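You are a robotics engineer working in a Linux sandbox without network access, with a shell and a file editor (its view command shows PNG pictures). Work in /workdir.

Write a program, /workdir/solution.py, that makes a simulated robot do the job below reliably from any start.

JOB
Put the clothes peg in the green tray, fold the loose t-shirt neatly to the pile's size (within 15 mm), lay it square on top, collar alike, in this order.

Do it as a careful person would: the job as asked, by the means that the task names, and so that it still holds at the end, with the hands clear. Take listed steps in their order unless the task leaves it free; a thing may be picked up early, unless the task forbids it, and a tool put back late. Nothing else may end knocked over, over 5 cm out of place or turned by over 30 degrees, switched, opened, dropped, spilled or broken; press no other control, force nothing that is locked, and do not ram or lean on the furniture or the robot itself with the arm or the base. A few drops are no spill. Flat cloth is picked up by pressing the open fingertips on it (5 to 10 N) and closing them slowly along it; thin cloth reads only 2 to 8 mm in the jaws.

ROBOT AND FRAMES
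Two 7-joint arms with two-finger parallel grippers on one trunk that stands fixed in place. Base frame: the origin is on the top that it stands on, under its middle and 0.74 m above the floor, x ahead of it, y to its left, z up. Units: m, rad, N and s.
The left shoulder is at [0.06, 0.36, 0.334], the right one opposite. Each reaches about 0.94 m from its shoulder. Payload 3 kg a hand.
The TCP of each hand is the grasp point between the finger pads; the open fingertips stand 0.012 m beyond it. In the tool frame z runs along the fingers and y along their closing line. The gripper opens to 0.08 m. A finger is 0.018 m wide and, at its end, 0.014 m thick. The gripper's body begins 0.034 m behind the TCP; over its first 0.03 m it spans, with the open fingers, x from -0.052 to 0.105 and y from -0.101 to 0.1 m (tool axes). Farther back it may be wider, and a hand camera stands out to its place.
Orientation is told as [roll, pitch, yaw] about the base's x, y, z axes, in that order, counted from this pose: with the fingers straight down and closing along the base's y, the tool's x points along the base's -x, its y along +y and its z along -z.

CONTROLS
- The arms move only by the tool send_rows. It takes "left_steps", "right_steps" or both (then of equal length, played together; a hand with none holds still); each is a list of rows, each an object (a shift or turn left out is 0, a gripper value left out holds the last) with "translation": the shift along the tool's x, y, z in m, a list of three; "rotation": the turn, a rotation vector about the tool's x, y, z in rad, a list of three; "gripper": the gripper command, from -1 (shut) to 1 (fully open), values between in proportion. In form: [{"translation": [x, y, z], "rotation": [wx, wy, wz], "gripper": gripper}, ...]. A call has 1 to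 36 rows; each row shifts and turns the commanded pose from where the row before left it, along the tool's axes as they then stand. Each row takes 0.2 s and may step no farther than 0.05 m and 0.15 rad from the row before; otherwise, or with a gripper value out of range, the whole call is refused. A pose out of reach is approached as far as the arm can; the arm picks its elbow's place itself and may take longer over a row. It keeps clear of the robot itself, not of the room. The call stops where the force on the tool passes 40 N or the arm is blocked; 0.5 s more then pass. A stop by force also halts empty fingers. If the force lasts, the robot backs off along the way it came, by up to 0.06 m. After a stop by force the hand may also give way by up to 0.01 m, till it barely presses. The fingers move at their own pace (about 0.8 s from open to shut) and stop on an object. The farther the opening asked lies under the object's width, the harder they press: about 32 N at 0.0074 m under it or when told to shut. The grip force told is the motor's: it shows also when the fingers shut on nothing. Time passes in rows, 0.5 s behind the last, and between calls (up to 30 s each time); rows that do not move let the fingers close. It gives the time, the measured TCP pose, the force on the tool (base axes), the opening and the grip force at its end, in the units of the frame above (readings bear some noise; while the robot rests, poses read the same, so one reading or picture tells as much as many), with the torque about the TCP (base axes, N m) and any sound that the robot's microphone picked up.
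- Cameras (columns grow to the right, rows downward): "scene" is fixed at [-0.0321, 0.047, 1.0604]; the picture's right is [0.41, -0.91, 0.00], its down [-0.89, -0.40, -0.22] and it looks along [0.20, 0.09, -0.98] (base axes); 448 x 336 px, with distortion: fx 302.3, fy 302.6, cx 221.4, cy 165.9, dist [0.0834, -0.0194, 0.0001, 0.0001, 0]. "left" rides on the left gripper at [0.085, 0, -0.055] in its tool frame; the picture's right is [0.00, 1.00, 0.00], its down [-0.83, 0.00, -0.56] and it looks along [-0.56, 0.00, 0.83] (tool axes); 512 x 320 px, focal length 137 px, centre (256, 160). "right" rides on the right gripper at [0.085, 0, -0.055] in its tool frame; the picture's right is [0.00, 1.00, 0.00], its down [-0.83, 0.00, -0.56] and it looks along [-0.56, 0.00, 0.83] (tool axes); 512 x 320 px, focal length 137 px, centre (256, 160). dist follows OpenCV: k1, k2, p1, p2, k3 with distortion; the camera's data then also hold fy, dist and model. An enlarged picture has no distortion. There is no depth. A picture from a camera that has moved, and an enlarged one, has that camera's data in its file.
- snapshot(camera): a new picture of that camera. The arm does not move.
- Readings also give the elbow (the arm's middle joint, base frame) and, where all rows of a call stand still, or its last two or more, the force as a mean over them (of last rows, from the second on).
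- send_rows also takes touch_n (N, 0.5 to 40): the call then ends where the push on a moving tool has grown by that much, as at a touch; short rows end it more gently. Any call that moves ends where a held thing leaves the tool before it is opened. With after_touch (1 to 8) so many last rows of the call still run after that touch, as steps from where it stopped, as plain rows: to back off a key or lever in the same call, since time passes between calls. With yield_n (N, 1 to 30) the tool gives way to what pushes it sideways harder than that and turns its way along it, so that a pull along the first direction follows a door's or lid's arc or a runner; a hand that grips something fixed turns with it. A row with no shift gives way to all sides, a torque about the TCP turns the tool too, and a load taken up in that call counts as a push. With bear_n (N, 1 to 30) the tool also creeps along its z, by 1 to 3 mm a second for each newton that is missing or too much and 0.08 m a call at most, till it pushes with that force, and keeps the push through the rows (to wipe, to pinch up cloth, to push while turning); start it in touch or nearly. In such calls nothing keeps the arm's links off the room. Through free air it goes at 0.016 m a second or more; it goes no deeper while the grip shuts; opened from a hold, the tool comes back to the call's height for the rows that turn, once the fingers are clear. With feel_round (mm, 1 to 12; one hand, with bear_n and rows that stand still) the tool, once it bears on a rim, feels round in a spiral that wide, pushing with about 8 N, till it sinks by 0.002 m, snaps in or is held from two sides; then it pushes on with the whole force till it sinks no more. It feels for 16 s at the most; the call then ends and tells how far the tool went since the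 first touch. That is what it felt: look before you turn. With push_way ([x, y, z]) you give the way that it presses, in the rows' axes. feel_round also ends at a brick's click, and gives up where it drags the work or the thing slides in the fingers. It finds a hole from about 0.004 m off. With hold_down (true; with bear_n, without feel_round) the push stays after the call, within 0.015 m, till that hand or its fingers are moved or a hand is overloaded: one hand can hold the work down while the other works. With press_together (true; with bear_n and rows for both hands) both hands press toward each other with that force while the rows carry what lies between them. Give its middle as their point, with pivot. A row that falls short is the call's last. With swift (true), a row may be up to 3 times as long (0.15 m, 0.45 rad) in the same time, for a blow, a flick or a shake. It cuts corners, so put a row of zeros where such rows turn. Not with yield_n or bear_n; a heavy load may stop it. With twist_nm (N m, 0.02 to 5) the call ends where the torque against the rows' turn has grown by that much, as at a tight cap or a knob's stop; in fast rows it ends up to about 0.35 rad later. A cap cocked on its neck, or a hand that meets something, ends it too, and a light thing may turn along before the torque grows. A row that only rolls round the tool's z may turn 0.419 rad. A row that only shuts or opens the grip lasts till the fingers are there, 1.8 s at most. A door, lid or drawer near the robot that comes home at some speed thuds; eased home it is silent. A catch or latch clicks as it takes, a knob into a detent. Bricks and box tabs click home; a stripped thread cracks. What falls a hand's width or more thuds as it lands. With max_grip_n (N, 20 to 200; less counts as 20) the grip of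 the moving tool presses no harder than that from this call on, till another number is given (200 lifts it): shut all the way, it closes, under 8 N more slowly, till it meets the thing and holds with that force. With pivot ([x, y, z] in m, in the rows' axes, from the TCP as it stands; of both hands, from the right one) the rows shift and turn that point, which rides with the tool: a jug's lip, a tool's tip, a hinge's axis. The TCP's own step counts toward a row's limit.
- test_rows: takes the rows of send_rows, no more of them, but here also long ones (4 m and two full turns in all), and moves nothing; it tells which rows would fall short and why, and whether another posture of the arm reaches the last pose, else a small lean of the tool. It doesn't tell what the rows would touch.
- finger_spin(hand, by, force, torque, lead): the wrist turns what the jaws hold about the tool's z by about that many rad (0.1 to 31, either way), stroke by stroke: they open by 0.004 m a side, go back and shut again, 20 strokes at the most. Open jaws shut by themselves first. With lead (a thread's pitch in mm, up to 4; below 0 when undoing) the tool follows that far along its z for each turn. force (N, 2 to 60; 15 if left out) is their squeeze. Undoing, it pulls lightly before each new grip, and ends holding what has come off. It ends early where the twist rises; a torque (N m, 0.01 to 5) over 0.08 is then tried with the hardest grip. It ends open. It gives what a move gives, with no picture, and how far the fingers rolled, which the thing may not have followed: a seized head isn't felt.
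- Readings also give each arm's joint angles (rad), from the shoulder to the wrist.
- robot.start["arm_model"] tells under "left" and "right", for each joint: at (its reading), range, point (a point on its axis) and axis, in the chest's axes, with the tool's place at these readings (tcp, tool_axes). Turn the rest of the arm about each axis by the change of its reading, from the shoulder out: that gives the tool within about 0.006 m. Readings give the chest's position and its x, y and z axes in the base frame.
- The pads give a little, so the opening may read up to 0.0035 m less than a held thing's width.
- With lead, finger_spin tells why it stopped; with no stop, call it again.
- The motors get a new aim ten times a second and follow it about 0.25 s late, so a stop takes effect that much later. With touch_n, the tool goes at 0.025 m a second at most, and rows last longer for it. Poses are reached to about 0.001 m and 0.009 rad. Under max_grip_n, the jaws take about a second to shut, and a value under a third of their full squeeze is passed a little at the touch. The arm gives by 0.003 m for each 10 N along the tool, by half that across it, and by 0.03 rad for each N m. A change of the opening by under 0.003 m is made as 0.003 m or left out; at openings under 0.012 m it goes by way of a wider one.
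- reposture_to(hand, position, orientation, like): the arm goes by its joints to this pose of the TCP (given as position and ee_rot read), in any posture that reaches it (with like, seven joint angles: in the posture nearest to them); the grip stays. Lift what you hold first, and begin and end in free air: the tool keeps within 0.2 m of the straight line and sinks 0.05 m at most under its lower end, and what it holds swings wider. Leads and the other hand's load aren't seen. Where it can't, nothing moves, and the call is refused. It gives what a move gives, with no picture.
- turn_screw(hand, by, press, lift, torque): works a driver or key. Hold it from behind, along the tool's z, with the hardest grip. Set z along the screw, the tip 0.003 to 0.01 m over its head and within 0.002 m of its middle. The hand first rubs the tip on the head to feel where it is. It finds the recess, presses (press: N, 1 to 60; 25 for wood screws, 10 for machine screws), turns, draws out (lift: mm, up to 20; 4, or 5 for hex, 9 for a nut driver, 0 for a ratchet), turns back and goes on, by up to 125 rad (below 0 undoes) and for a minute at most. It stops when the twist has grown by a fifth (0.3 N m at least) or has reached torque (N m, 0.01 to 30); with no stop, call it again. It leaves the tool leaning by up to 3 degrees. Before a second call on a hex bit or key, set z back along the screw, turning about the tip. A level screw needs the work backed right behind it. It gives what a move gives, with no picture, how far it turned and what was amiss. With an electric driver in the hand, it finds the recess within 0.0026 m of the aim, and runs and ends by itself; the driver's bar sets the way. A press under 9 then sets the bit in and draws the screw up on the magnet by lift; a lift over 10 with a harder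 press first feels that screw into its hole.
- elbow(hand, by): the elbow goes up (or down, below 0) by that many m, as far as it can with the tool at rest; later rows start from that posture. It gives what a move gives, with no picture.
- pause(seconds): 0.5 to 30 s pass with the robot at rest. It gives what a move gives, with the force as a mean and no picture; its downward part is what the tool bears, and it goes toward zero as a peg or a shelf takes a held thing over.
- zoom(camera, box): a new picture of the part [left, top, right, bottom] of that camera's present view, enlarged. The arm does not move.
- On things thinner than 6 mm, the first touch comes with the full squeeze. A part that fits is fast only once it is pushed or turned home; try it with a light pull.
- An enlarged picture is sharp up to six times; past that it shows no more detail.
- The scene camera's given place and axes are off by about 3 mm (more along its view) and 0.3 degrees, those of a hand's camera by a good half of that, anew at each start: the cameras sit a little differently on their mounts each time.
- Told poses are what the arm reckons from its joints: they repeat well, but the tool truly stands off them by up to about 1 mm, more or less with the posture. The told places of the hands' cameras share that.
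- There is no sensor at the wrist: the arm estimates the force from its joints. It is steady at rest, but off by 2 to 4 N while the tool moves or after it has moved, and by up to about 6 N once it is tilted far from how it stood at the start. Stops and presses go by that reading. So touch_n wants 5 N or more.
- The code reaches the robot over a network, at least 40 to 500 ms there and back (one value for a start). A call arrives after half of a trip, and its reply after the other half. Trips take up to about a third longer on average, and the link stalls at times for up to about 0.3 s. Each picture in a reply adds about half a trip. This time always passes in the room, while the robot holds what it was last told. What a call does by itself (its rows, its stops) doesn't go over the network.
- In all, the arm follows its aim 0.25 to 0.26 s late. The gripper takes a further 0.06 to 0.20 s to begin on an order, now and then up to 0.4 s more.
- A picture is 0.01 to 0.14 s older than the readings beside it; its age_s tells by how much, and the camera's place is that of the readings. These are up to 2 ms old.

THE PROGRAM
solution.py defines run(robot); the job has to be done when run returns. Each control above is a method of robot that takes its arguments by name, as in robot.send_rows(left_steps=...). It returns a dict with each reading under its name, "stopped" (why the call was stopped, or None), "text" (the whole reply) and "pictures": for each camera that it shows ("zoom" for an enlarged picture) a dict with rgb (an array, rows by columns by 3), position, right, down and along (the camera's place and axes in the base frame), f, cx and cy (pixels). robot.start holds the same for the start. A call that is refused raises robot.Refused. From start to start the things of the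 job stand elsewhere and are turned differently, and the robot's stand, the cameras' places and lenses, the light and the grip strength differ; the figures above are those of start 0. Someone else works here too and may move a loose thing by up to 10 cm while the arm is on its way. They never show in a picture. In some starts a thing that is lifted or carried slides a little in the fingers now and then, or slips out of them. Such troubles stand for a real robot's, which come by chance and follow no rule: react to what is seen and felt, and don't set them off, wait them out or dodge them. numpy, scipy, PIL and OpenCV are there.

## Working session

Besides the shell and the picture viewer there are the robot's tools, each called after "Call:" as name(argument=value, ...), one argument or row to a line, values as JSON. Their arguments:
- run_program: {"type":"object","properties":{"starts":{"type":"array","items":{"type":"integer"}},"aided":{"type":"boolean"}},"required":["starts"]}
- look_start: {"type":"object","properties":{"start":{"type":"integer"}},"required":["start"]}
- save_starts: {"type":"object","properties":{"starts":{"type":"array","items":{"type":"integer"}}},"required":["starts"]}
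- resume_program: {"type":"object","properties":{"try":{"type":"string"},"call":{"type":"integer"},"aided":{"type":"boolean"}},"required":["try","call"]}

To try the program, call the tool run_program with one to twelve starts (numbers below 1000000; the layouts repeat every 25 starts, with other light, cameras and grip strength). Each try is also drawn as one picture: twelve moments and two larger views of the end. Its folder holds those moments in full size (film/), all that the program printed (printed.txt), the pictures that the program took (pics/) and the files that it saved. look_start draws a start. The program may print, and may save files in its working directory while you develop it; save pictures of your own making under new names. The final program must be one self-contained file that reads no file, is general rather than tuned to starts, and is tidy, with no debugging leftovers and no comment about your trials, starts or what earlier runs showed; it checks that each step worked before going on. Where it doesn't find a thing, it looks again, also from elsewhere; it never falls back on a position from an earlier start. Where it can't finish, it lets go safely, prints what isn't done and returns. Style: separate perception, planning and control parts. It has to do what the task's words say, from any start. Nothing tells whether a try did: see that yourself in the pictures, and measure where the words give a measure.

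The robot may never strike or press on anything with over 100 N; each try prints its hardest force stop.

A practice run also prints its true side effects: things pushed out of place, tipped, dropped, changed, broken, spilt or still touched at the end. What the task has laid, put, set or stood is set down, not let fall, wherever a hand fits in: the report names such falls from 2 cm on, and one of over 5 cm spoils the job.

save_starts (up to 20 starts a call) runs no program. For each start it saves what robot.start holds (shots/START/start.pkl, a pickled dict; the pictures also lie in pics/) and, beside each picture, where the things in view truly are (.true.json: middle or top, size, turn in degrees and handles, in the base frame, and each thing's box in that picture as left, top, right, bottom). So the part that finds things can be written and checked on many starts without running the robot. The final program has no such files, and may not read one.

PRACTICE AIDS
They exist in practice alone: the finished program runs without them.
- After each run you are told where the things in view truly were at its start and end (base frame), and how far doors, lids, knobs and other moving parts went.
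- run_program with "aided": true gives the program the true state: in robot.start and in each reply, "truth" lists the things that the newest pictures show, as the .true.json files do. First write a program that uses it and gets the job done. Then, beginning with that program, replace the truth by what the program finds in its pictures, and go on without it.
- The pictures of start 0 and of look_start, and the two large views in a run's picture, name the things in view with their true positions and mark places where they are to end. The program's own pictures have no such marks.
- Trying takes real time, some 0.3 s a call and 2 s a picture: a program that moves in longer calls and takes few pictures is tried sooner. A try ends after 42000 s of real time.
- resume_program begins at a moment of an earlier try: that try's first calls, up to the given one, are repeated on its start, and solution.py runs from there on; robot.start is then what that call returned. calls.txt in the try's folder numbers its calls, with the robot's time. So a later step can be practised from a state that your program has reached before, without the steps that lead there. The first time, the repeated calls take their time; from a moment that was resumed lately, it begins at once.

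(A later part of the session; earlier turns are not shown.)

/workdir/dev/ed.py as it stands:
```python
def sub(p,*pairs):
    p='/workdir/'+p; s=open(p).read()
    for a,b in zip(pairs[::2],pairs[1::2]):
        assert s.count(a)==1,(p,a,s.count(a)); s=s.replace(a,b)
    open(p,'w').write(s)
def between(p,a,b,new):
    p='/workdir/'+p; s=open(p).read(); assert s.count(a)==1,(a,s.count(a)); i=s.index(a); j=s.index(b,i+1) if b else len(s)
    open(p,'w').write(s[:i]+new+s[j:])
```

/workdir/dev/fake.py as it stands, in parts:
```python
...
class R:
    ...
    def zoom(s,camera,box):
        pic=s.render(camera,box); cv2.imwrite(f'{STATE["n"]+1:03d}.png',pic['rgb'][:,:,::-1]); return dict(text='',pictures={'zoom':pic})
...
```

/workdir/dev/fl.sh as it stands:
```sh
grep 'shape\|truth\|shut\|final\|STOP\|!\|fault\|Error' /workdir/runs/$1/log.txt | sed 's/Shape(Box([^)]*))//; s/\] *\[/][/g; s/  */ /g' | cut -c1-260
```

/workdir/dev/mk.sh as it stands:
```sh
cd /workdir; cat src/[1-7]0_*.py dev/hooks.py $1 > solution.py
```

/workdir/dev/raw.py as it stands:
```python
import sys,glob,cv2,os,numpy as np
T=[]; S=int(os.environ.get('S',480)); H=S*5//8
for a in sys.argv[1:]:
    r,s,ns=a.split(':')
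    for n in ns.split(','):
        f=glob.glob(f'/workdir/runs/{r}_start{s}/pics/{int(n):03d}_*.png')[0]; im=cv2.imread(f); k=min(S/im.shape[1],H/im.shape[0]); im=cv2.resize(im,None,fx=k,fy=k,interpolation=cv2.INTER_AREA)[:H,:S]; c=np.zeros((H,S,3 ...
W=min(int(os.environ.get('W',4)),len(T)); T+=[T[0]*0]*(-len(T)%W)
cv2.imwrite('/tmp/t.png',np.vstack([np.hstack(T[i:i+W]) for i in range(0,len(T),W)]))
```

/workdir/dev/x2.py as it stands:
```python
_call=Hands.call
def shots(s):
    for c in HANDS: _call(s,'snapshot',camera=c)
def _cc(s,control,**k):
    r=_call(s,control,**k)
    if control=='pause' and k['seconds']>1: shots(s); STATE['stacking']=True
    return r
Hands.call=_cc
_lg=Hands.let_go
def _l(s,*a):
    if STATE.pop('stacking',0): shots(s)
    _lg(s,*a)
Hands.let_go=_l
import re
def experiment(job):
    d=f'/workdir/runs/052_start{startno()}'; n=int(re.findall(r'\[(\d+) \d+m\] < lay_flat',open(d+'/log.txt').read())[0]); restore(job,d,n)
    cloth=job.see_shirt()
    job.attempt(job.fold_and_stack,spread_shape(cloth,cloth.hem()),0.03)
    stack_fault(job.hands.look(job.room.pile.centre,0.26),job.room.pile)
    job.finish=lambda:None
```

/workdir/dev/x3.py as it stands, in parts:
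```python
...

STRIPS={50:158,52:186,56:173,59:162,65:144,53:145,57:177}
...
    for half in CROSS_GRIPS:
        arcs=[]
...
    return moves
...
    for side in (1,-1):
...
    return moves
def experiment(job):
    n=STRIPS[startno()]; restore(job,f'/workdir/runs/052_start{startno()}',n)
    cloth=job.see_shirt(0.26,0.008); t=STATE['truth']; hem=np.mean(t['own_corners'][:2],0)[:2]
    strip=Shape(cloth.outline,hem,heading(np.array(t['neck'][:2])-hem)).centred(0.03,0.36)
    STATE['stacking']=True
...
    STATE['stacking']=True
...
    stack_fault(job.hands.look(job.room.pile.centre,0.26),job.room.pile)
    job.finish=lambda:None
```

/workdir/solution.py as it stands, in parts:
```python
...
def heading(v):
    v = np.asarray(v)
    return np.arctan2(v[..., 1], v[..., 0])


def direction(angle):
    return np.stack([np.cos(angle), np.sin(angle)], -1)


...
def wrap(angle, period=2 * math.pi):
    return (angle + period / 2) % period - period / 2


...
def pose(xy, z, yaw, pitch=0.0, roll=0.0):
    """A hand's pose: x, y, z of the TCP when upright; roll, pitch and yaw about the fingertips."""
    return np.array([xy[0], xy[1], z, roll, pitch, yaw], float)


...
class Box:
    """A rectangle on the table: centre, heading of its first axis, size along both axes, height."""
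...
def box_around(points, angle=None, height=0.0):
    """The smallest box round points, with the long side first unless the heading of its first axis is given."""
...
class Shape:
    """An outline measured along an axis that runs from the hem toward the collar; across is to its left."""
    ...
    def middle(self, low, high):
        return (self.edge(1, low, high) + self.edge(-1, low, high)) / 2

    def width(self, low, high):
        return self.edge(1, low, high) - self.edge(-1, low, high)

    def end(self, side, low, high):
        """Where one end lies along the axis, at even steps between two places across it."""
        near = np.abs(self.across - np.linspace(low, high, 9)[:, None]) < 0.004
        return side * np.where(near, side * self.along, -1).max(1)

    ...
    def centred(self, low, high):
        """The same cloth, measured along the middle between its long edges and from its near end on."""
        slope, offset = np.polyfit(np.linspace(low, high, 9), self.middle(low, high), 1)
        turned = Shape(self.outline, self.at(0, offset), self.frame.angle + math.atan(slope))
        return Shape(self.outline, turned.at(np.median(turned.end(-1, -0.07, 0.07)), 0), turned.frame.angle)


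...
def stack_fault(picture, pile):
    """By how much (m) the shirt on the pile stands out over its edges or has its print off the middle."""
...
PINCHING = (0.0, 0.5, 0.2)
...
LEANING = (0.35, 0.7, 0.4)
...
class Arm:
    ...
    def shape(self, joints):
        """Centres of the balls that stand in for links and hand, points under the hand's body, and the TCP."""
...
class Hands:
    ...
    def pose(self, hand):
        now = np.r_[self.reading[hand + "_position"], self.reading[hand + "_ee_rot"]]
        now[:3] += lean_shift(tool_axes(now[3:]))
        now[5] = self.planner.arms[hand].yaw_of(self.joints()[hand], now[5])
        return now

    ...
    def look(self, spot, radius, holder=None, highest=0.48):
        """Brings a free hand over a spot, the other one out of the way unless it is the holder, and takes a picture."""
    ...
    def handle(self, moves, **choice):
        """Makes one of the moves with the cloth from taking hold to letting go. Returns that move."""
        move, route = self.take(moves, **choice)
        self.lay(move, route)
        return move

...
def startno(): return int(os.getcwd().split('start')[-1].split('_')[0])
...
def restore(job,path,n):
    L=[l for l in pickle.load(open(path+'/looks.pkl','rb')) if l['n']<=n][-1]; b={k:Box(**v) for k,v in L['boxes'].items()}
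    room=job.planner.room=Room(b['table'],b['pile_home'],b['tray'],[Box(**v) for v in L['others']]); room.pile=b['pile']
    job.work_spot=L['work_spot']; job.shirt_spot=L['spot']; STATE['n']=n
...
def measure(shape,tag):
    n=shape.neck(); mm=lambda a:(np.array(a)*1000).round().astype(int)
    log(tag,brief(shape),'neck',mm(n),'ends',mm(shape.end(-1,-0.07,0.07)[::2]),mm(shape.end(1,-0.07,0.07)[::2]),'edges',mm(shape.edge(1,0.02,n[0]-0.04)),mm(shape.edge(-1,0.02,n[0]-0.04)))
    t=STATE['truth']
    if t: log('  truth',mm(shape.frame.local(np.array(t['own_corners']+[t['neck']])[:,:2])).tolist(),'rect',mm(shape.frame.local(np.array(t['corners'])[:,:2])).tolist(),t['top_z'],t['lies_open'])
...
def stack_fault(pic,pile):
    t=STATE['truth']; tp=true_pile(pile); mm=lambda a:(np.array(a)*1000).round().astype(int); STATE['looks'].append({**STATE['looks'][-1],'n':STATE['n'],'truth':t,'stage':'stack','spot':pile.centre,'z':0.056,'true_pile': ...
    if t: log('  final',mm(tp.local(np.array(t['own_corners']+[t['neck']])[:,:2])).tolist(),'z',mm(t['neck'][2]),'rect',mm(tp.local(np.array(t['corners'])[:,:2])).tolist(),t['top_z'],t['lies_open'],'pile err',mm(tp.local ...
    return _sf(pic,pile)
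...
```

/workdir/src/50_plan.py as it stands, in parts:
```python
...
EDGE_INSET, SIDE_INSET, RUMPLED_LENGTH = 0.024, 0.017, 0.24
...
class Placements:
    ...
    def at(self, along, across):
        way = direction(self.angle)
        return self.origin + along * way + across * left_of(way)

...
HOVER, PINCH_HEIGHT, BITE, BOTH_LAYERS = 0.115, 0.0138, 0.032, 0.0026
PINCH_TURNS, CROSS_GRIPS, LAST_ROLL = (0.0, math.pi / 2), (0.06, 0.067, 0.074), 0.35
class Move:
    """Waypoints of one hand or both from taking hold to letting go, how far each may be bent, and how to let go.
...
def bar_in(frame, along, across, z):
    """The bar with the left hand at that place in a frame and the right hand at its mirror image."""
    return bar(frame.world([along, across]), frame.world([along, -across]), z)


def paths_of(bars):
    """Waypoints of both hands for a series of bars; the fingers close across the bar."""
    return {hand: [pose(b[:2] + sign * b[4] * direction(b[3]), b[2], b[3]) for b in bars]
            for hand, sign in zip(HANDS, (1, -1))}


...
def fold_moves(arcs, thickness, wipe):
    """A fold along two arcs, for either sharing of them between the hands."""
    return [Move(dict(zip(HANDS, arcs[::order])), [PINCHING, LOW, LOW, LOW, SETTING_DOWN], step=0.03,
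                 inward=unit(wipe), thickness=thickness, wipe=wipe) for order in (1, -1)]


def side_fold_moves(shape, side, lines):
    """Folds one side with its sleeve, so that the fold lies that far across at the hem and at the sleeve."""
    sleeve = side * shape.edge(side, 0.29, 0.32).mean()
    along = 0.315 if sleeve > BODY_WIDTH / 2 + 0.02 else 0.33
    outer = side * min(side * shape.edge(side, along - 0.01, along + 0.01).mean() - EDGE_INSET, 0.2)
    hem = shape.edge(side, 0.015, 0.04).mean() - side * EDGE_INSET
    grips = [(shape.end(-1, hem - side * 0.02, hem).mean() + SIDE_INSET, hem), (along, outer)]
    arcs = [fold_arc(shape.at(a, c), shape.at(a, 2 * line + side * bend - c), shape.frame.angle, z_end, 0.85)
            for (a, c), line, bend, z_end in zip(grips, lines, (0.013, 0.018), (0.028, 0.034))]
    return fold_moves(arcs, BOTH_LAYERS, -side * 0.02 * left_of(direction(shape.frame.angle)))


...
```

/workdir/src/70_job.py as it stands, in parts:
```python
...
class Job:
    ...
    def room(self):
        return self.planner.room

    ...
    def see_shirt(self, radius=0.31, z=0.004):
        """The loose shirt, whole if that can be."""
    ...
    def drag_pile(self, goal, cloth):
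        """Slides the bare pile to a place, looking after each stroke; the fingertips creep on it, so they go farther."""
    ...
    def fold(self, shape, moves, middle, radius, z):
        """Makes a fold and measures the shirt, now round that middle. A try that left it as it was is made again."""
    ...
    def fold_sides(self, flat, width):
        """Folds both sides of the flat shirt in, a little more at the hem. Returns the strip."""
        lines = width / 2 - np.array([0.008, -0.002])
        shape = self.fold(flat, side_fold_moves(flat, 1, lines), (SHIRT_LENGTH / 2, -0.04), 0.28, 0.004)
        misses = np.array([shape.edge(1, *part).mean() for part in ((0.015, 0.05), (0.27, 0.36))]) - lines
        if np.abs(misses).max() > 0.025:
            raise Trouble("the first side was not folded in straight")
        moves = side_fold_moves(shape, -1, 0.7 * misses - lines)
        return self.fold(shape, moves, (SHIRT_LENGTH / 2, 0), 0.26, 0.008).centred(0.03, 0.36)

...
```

View /tmp/t.png

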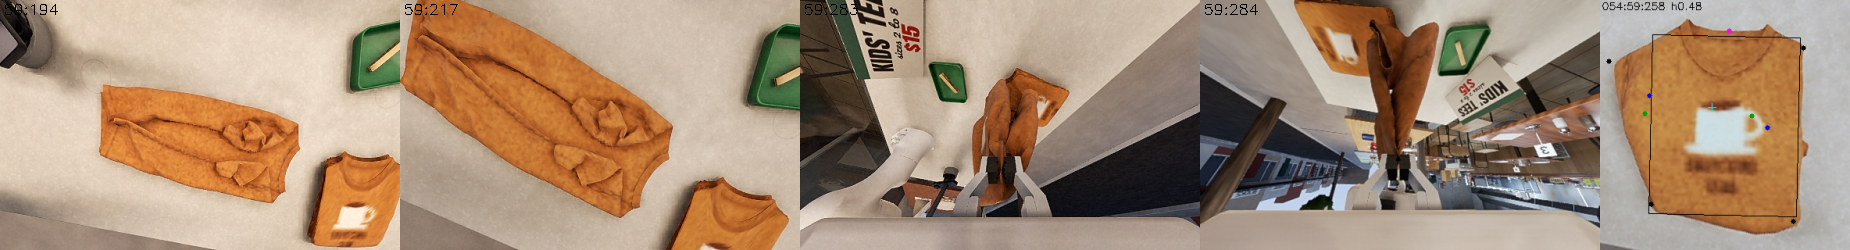

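```bash
cd /workdir/dev; cat > /tmp/e.py <<'E'
from ed import *
sub('src/50_plan.py',
'''shape.at(a + ahead, 2 * line + side * bend - c), shape.frame.angle, z_end, 0.85)
            for (a, c), line, (ahead, bend, z_end) in zip(grips, lines, ((0.018, 0.013, 0.028), (0.0, 0.018, 0.034)))]''',
'''shape.at(a, 2 * line + side * bend - c), shape.frame.angle, z_end, 0.85)
            for (a, c), line, bend, z_end in zip(grips, lines, (0.013, 0.018), (0.028, 0.034))]''')
sub('src/70_job.py','np.array([0.025, -0.004])','np.array([0.008, -0.002])')
E
PYTHONPATH=. python3 /tmp/e.py
python3 - <<'E'
s=open('x2.py').read(); s=s[:s.index('import re')]+'''
STRIPS={50:158,52:186,56:173,59:162,65:144,53:145,57:177}
def shoulder_moves(shape,length):
    neck,off=shape.neck(); line=neck-length-0.012; moves=[]; lower=shape.middle(0.015,0.1).mean(); upper=(off+shape.middle(neck-0.08,neck-0.04).mean())/2
    for half in CROSS_GRIPS:
        arcs=[]
        for c in (half,-half):
            a=neck-0.03; g,e=shape.at(a,upper+c),shape.at(2*line-a,c)
            arcs.append([pose(g+k*(e-g),z,shape.frame.angle+math.pi/2) for k,z in ((0,PINCH_HEIGHT),(0.09,0.06),(0.35,0.095),(0.85,0.075),(1,0.032))])
        moves+=fold_moves(arcs,0.0,-0.03*direction(shape.frame.angle))
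    return moves
def slide_moves(shape,pile,inset=EDGE_INSET):
    moves=[]; inward=direction(shape.frame.angle)
    for side in (1,-1):
        across=side*max(shape.width(0.02,0.05).mean()/2-0.016,0.07)
        bars=[bar_in(shape.frame,inset,across,0.0162),bar_in(shape.frame,inset+0.02,across,0.08)]+[bar_in(pile,a,across,pile.height+z) for a,z in ((0.115,0.06),(-0.06,0.045),(0.012-pile.size[0]/2,0.027))]
        paths=paths_of(bars)
        for path in paths.values(): path[-1][3]=LAST_ROLL*math.sin(pile.angle-path[-1][5])
        moves.append(Move(paths,[PINCHING]+[LEANING]*4,step=0.025,inward=inward,thickness=0.0,release=0.03,wipe=-0.02*direction(pile.angle),twist=0.4))
    return moves
def experiment(job):
    n=STRIPS[startno()]; restore(job,f'/workdir/runs/052_start{startno()}',n)
    cloth=job.see_shirt(0.26,0.008); t=STATE['truth']; hem=np.mean(t['own_corners'][:2],0)[:2]
    strip=Shape(cloth.outline,hem,heading(np.array(t['neck'][:2])-hem)).centred(0.03,0.36)
    STATE['stacking']=True
    package=job.fold(strip,shoulder_moves(strip,0.235),(0.08,0),0.2,0.014)
    package=Shape(package.outline,package.at(0.19,0),package.frame.angle+math.pi).centred(0.03,0.17); measure(package,'shape')
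    pile=job.room.pile; goal=Box(package.at(-0.05-0.115,0),package.frame.angle,pile.size,pile.height); gap=box_around(package.outline).gap
    job.drag_pile(Box((pile.centre+goal.centre)/2,pile.angle+wrap(goal.angle-pile.angle)/2,pile.size,pile.height),gap); job.drag_pile(goal,gap)
    STATE['stacking']=True
    job.hands.handle(2*slide_moves(package,job.room.pile))
    stack_fault(job.hands.look(job.room.pile.centre,0.26),job.room.pile)
    job.finish=lambda:None
'''
open('x3.py','w').write(s)
E
cd ..; sh dev/mk.sh dev/x3.py; python3 -m py_compile solution.py
```

```text
(no output)
```

Call:
resume_program(
  try="052_start59",
  call=160,
  aided=true,
)

```text
start 59: the program ran to its end; ended at 560 s after 179 calls; force stops 1, the hardest at 44 N; side effects: stall pile was pushed out of place; picture: runs/055_start59/film.png
truly, at the start (base frame, m): clothes peg middle [0.12, -0.003, 0.007], turned -87.0 degrees; green tray top [0.407, 0.563, 0.004], turned 157.0 degrees; orange t-shirt middle [0.361, 0.198, 0.022], its own corners (two of the hem, then the upper outer ends) [[0.414, 0.215, 0.003], [0.356, 0.192, 0.002], [0.335, 0.263, 0.001], [0.391, 0.078, 0.001]], the middle of its top edge [0.311, 0.168, 0.002], 22% lying open; green tray middle [0.407, 0.563, 0.014], turned 67.0 degrees; price sign middle [0.362, 0.727, 0.067], turned 45.0 degrees; folded orange t-shirt middle [0.6, 0.351, 0.031], turned 57.0 degrees; folded orange t-shirt middle [0.59, 0.36, 0.01], turned 54.0 degrees
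truly, at the end (base frame, m): clothes peg middle [0.403, 0.564, 0.011], turned 99.0 degrees; green tray top [0.407, 0.563, 0.004], turned 157.0 degrees; orange t-shirt middle [0.243, 0.045, 0.013], its own corners (two of the hem, then the upper outer ends) [[0.194, -0.038, 0.011], [0.141, 0.019, 0.011], [0.247, 0.074, 0.013], [0.269, 0.026, 0.011]], the middle of its top edge [0.156, -0.009, 0.007], 27% lying open; folded orange t-shirt middle [0.6, 0.352, 0.031], turned 127.0 degrees; folded orange t-shirt middle [0.587, 0.358, 0.01], turned 124.0 degrees
Not done ['put the peg in the tray', 'fold the t-shirt neatly and lay it on the pile'] the fingers got no hold of the shirt
Not done: put the pile back in its place.
```

```bash
cd /workdir/dev; cut -c1-230 ../runs/055_start59/log.txt | grep -v 'as much as'; ls ../runs/055_start59/pics | grep png | tr '\n' ' '
```

```text
[164 0m] cloth Cloth([0.348 0.158],area 0.078,print False,whole True) hem None
[164 0m] choose [-0.003, -0.017, -0.005, -0.015, 0.008] 5 {'left': ([0.439, 0.347], [0.1, 0.03]), 'right': ([0.539, 0.238], [0.2, -0.079])}
[169 1m] shut {'left': '0/8N', 'right': '27/6N'}
[173 1m] shut {'left': '31/7N'}
[185 3m] cloth Cloth([0.237 0.049],area 0.038,print True,whole True) hem None
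[185 3m] shape Shape(Box([0.193 0.015],43,[0. 0.])) neck [153 -12] ends [-53 -59 -43 -43 -50] [152 154 156 158 156] edges [92 91 91 91 89 89 88 87 86] [ -93  -95  -97  -99 -100 -101 -102 -103 -106]
[185 3m]   truth [[-34, -35], [-35, 36], [79, 11], [65, -40], [-42, 12]] rect [[-56, -81], [142, -108], [153, 75], [-35, 91]] 0.047 0.26
[185 3m] shape Shape(Box([0.307 0.123],227,[0. 0.])) neck [207  -9] ends [-5 -4  0  4  9] [200 196 205 215 213] edges [109 109 103  99  96  93  89  84  80] [ -82  -87  -89  -92  -95  -98 -100 -102 -104]
[185 3m]   truth [[192, 23], [189, -48], [77, -14], [94, 35], [197, -24]] rect [[218, 68], [22, 109], [-2, -73], [184, -103]] 0.047 0.26
[185 3m] > drag_pile  Box([0.537 0.323],186,[0.228 0.19 ]) 
[185 3m] choose [0.058] 1 {'left': ([0.666, 0.413], [0.533, 0.321])}
[195 3m] < see_pile Box([0.548 0.339],-174,[0.229 0.19 ])
[195 3m] choose [0.06] 1 {'left': ([0.549, 0.34], [0.535, 0.321])}
[203 3m] < see_pile Box([0.54  0.325],-174,[0.228 0.19 ])
[203 3m] > drag_pile  Box([0.42  0.243],227,[0.228 0.19 ]) 
[203 3m] choose [0.036] 1 {'left': ([0.554, 0.335], [0.417, 0.241])}
[211 4m] < see_pile Box([0.448 0.272],-147,[0.227 0.192])
[211 4m] choose [0.037] 1 {'left': ([0.451, 0.276], [0.418, 0.241])}
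[219 4m] < see_pile Box([0.428 0.25 ],-137,[0.225 0.194])
[219 4m] choose [0.037] 1 {'left': ([0.429, 0.251], [0.418, 0.241])}
[222 4m] STOPPED send_rows stopped in row 3 (left hand): the force on the tool passed its limit at 44 N (the readings are from after the stop); the commanded pose is now the measured one
[227 4m] < see_pile Box([0.426 0.249],-136,[0.225 0.193])
[227 4m] choose [0.037] 1 {'left': ([0.427, 0.249], [0.418, 0.241])}
[235 4m] < see_pile Box([0.422 0.244],-134,[0.226 0.193])
[235 4m] choose [0.005, -0.011, 0.007, -0.009] 4 {'left': ([0.35, 0.05], [0.565, 0.275]), 'right': ([0.231, 0.161], [0.448, 0.388])}
[240 5m] shut {'left': '75/11N', 'right': '0/-2N'}
[244 5m] shut {'right': '0/-0N'}
[248 6m] shut {'right': '0/-2N'}
[248 6m] GAVE UP the fingers got no hold of the shirt
[248 6m] > set_down  [0.343 0.157]
[252 7m] choose [0.024] 1 {'left': ([0.309, 0.157], [0.467, 0.298])}
[263 7m] < see_pile Box([0.589 0.368],-149,[0.225 0.191])
[263 7m] choose [0.021] 1 {'left': ([0.526, 0.472], [0.537, 0.459])}
[273 7m] < see_pile Box([0.602 0.358],-146,[0.225 0.191])
[273 7m] choose [0.024] 1 {'left': ([0.715, 0.442], [0.701, 0.426])}
[281 7m] < see_pile Box([0.592 0.351],-145,[0.225 0.192])
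[281 7m] choose [0.024] 1 {'left': ([0.703, 0.439], [0.694, 0.426])}
[289 7m] < see_pile Box([0.587 0.348],-145,[0.226 0.192])
[289 7m] choose [0.024] 1 {'left': ([0.459, 0.285], [0.468, 0.29])}
[299 7m] < see_pile Box([0.596 0.357],-144,[0.225 0.191])
[299 7m] choose [0.024] 1 {'left': ([0.53, 0.46], [0.533, 0.457])}
[309 8m] < see_pile Box([0.6   0.354],-143,[0.225 0.191])
[309 8m] choose [0.024] 1 {'left': ([0.695, 0.463], [0.696, 0.462])}
[317 8m] < see_pile Box([0.6   0.354],-143,[0.225 0.192])
[317 8m] choose [0.024] 1 {'left': ([0.692, 0.467], [0.692, 0.466])}
[325 8m] < see_pile Box([0.6   0.354],-143,[0.225 0.191])
[325 8m] choose [0.024] 1 {'left': ([0.693, 0.466], [0.694, 0.464])}
[333 8m] < see_pile Box([0.6   0.354],-143,[0.225 0.191])
[333 8m] choose [0.024] 1 {'left': ([0.695, 0.463], [0.696, 0.462])}
[341 8m] < see_pile Box([0.6   0.354],-143,[0.225 0.191])
[341 8m] END
194_left.png 195_zoom.png 207_left.png 208_right.png 217_left.png 218_zoom.png 228_left.png 229_zoom.png 236_left.png 237_zoom.png 245_left.png 246_zoom.png 253_left.png 254_zoom.png 262_left.png 263_zoom.png 270_left.png 271_zoom.png 300_left.png 301_zoom.png 311_left.png 312_zoom.png 319_left.png 320_zoom.png 328_left.png 329_zoom.png 338_left.png 339_zoom.png 349_left.png 350_zoom.png 357_left.png 358_zoom.png 365_left.png 366_zoom.png 374_left.png 375_zoom.png 382_left.png 383_zoom.png 
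```

```bash
cd /workdir/dev; W=3 S=600 python3 raw.py 055:59:195,207,208,218,271,301
```

```text
(no output)
```

View /tmp/t.png

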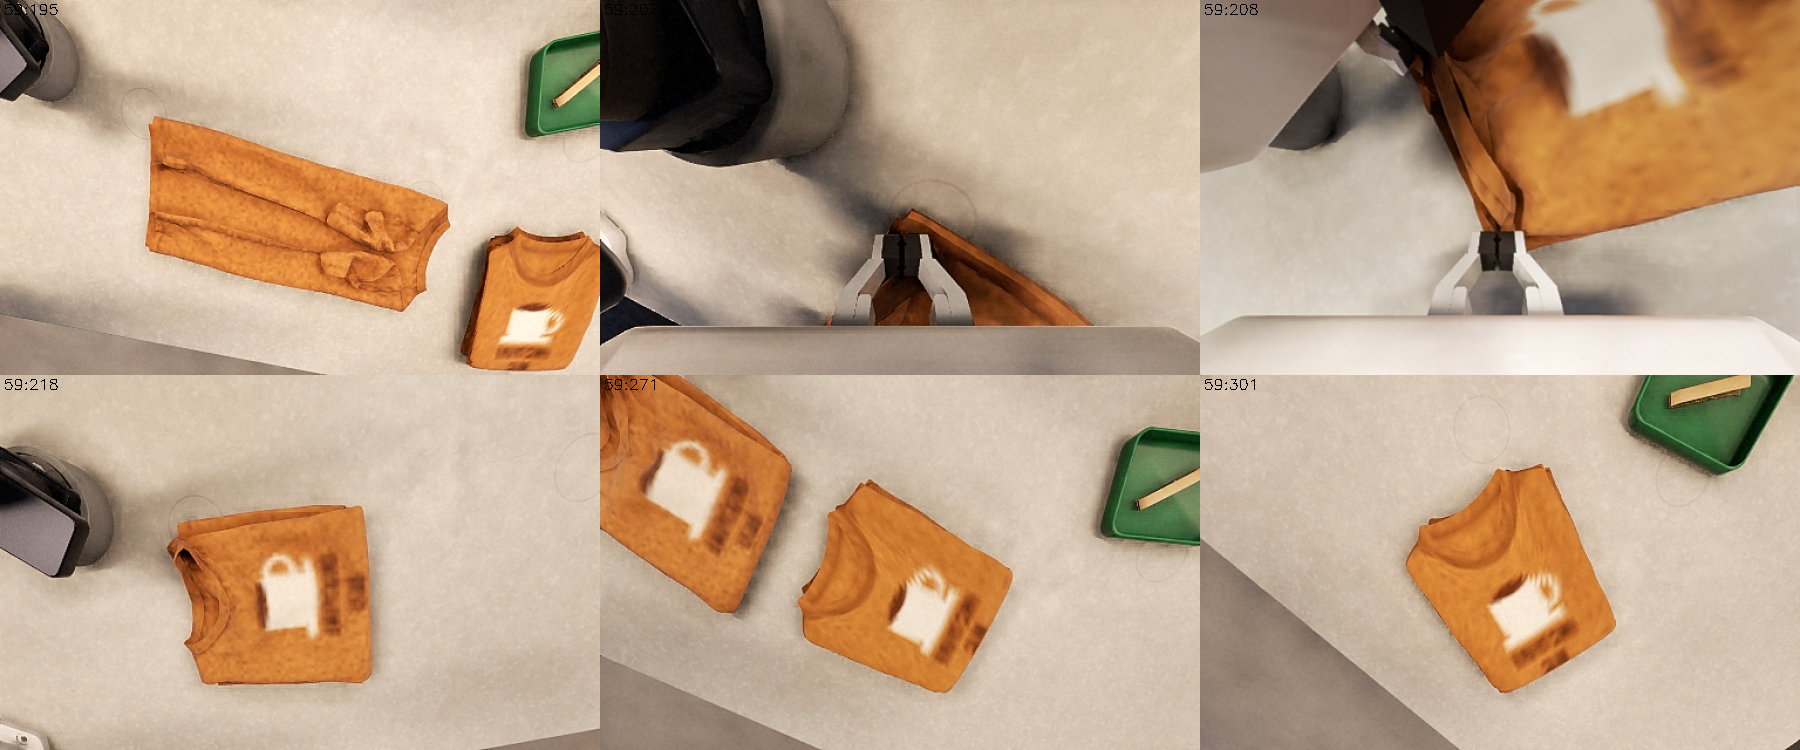

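```bash
cd /workdir/dev; python3 - <<'E'
from ed import *
sub('dev/x3.py','package.at(0.19,0)','package.at(np.median(package.end(1,-0.07,0.07)),0)','((0,PINCH_HEIGHT),(0.09,0.06),(0.35,0.095),(0.85,0.075),(1,0.032))','((0,PINCH_HEIGHT),(0.2,0.11),(0.55,0.18),(0.85,0.125),(1,0.032))',
"    job.finish=lambda:None\n","","def experiment(job):\n","def experiment(job):\n    job.finish=lambda:None\n",'a=neck-0.03;','a=neck-0.035;')
E
cd ..; sh dev/mk.sh dev/x3.py; python3 -m py_compile solution.py; grep -A1 '^#22[12] \|^#21[34] ' runs/055_start59/calllog.txt | cut -c1-120
```

```text
#213 send_rows 2 cpu 0.0 real 0.7s t=383.0
    left p=[0.4505, 0.275, 0.0904] rot=[0.002, 0.002, -0.215] F=[-0.5, -0.7, 0.2] w=0.0755 g=0.0 J=[0.255, 0.112, -0.038
#214 send_rows 3 cpu 0.0 real 2.2s t=385.5
[214 4m] STOPPED send_rows stopped in row 3 (left hand): the force on the tool changed by as much as was asked; the comm
--
#221 send_rows 2 cpu 0.0 real 0.8s t=393.5
    left p=[0.4288, 0.2517, 0.0908] rot=[0.0, 0.0, -0.281] F=[-0.9, 0.0, 0.5] w=0.0755 g=0.0 J=[0.288, 0.082, -0.002, 2.
#222 send_rows 3 cpu 0.0 real 1.6s t=395.8
[222 4m] STOPPED send_rows stopped in row 3 (left hand): the force on the tool passed its limit at 44 N (the readings ar
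```

Call:
resume_program(
  try="052_start59",
  call=160,
  aided=true,
)

```text
start 59: the program ran to its end; ended at 435 s after 80 calls; force stops 0; side effects: stall pile was pushed out of place; picture: runs/056_start59/film.png
truly, at the start (base frame, m): clothes peg middle [0.12, -0.003, 0.007], turned -87.0 degrees; green tray top [0.407, 0.563, 0.004], turned 157.0 degrees; orange t-shirt middle [0.361, 0.198, 0.022], its own corners (two of the hem, then the upper outer ends) [[0.414, 0.215, 0.003], [0.356, 0.192, 0.002], [0.335, 0.263, 0.001], [0.391, 0.078, 0.001]], the middle of its top edge [0.311, 0.168, 0.002], 22% lying open; green tray middle [0.407, 0.563, 0.014], turned 67.0 degrees; price sign middle [0.362, 0.727, 0.067], turned 45.0 degrees; folded orange t-shirt middle [0.6, 0.351, 0.031], turned 57.0 degrees; folded orange t-shirt middle [0.59, 0.36, 0.01], turned 54.0 degrees
truly, at the end (base frame, m): clothes peg middle [0.403, 0.564, 0.011], turned 99.0 degrees; green tray top [0.407, 0.563, 0.004], turned 157.0 degrees; orange t-shirt middle [0.47, 0.247, 0.054], its own corners (two of the hem, then the upper outer ends) [[0.446, 0.17, 0.05], [0.392, 0.225, 0.049], [0.408, 0.296, 0.051], [0.489, 0.19, 0.051]], the middle of its top edge [0.392, 0.188, 0.025], 27% lying open; folded orange t-shirt middle [0.495, 0.27, 0.031], turned 131.0 degrees; folded orange t-shirt middle [0.463, 0.26, 0.01], turned 127.0 degrees
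```

```bash
cd /workdir/dev; sh fl.sh 056_start59; cat > rv.sh <<'E'
cd /workdir/dev; r=$1; s=$2; python3 sv.py $r:$s:-1; cp /tmp/t.png /tmp/t1.png
n=$(ls ../runs/${r}_start$s/pics/*zoom.png | sed 's/.*\///; s/_.*//' | sed -n "${3:-2}p" | tr '\n' ',')$(ls ../runs/${r}_start$s/pics/*.png | sed 's/.*\///' | grep -B1 right | grep -A1 left | grep 'left\|right' | sed 's/_.*//' | tail -2 | paste -sd,)
W=4 S=512 python3 raw.py $r:$s:$n; python3 -c "
import cv2,numpy as np
cv2.imwrite('/tmp/t.png',np.hstack([cv2.imread('/tmp/t.png'),cv2.imread('/tmp/t1.png')]))"
E
sh rv.sh 056 59
```

```text
[169 1m] shut {'left': '0/6N', 'right': '31/5N'}
[173 2m] shut {'left': '31/9N'}
[185 3m] shape neck [174 0] ends [-49 -65 -50 -54 -46][173 175 175 175 175] edges [91 92 92 92 92 92 92 91 90][ -92 -92 -93 -94 -95 -96 -97 -99 -101]
[185 3m] truth [[8, -44], [4, 30], [66, 71], [51, -54], [-52, 11]] rect [[-52, -80], [164, -100], [170, 82], [-43, 75]] 0.041 0.29
[185 3m] shape neck [236 -1] ends [ 3 2 0 -1 0][223 233 225 238 222] edges [97 95 94 93 92 92 92 88 86][-92 -94 -95 -95 -94 -93 -91 -87 -74]
[185 3m] truth [[165, 45], [173, -29], [113, -72], [122, 53], [228, -7]] rect [[224, 84], [7, 94], [10, -88], [222, -71]] 0.041 0.29
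[189 3m] STOPPED send_rows stopped in row 3 (left hand): the force on the tool changed by as much as was asked; the commanded pose now lies on the row's line, as far along as the tool got
[197 4m] STOPPED send_rows stopped in row 3 (left hand): the force on the tool changed by as much as was asked; the commanded pose now lies on the row's line, as far along as the tool got
[205 4m] STOPPED send_rows stopped in row 3 (left hand): the force on the tool changed by as much as was asked; the commanded pose now lies on the row's line, as far along as the tool got
[213 4m] STOPPED send_rows stopped in row 3 (left hand): the force on the tool changed by as much as was asked; the commanded pose now lies on the row's line, as far along as the tool got
[222 5m] STOPPED send_rows stopped in row 3 (left hand): the force on the tool changed by as much as was asked; the commanded pose now lies on the row's line, as far along as the tool got
[232 6m] shut {'left': '61/11N', 'right': '44/7N'}
[242 9m] final [[103, 43], [107, -34], [49, -77], [57, 56], [132, -6]] z 25 rect [[137, 90], [-70, 82], [-59, -85], [136, -86]] 0.073 0.27 pile err [47 -2] -2.6
[242 9m] < stack_fault 0.034
```

View /tmp/t.png

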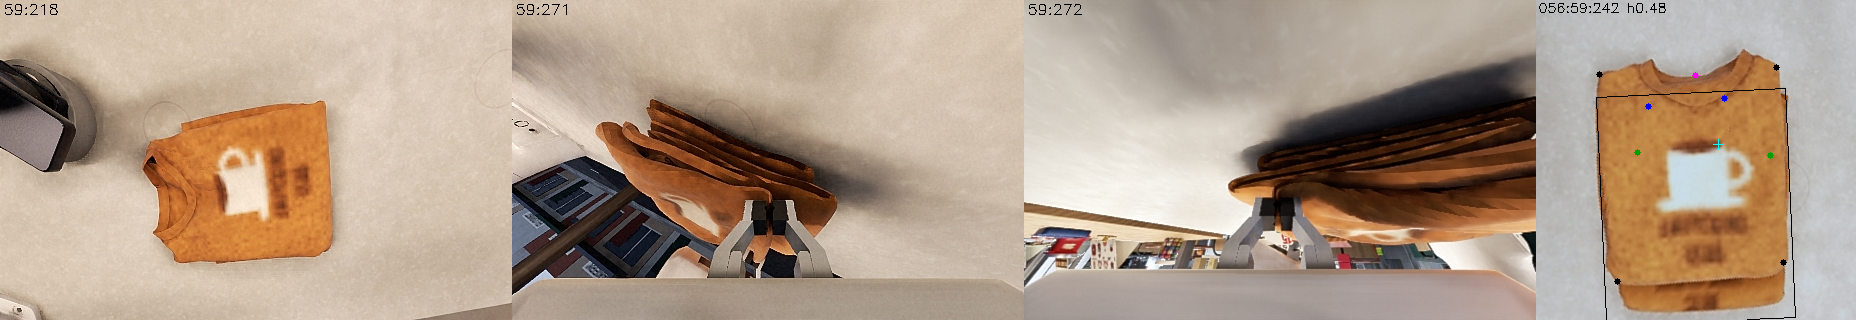

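```bash
cd /workdir; grep -A2 '^#23[2-5] ' runs/056_start59/calllog.txt | cut -c1-110; grep 'see_pile' runs/056_start59/log.txt | tail -1; ls runs/056_start59/film; python3 - <<'E'
import cv2,glob,numpy as np
f=sorted(glob.glob('/workdir/runs/056_start59/film/*'))
print([cv2.imread(x).shape for x in f][-4:])
T=[cv2.resize(cv2.imread(x),(600,450),interpolation=cv2.INTER_AREA) for x in f[-5:]]
cv2.imwrite('/tmp/t.png',np.vstack([np.hstack(T[:3]),np.hstack(T[3:]+[T[0]*0])]))
E
```

```text
#232 send_rows 5 cpu 0.0 real 31.7s t=419.6
    left p=[0.2611, 0.172, 0.0206] rot=[-0.002, 0.157, -0.641] F=[1.6, 2.6, 10.7] w=0.0061 g=10.1 J=[0.602, 0.
    right p=[0.3619, 0.0513, 0.0208] rot=[-0.007, -0.215, 1.955] F=[4.6, 1.7, 6.8] w=0.0044 g=16.2 J=[0.485, 0
--
#233 send_rows 19 cpu 0.5 real 102.5s t=424.4
    left p=[0.4889, 0.3711, 0.0637] rot=[-0.4, -0.143, -0.705] F=[0.8, -2.4, 1.2] w=0.0041 g=6.1 J=[-0.023, 0.
    right p=[0.5868, 0.2388, 0.0641] rot=[-0.007, -0.368, 1.908] F=[-0.7, -0.3, 3.8] w=0.0037 g=15.7 J=[0.52, 
#234 snapshot left cpu 0.0 real 1.7s t=None
#235 snapshot right cpu 0.0 real 4.2s t=None
#236 send_rows 1 cpu 0.0 real 25.8s t=425.7
    left p=[0.489, 0.3712, 0.064] rot=[-0.396, -0.145, -0.705] F=[1.5, -1.7, 0.9] w=0.0303 g=0.0 J=[-0.023, 0.
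[227 5m] < see_pile Box([0.458 0.241],-142,[0.226 0.194])
00_305s.png
01_324s.png
02_324s.png
03_342s.png
04_361s.png
05_361s.png
06_381s.png
07_381s.png
08_402s.png
09_424s.png
10_424s.png
11_435s.png
[(400, 640, 3), (400, 640, 3), (400, 640, 3), (400, 640, 3)]
```

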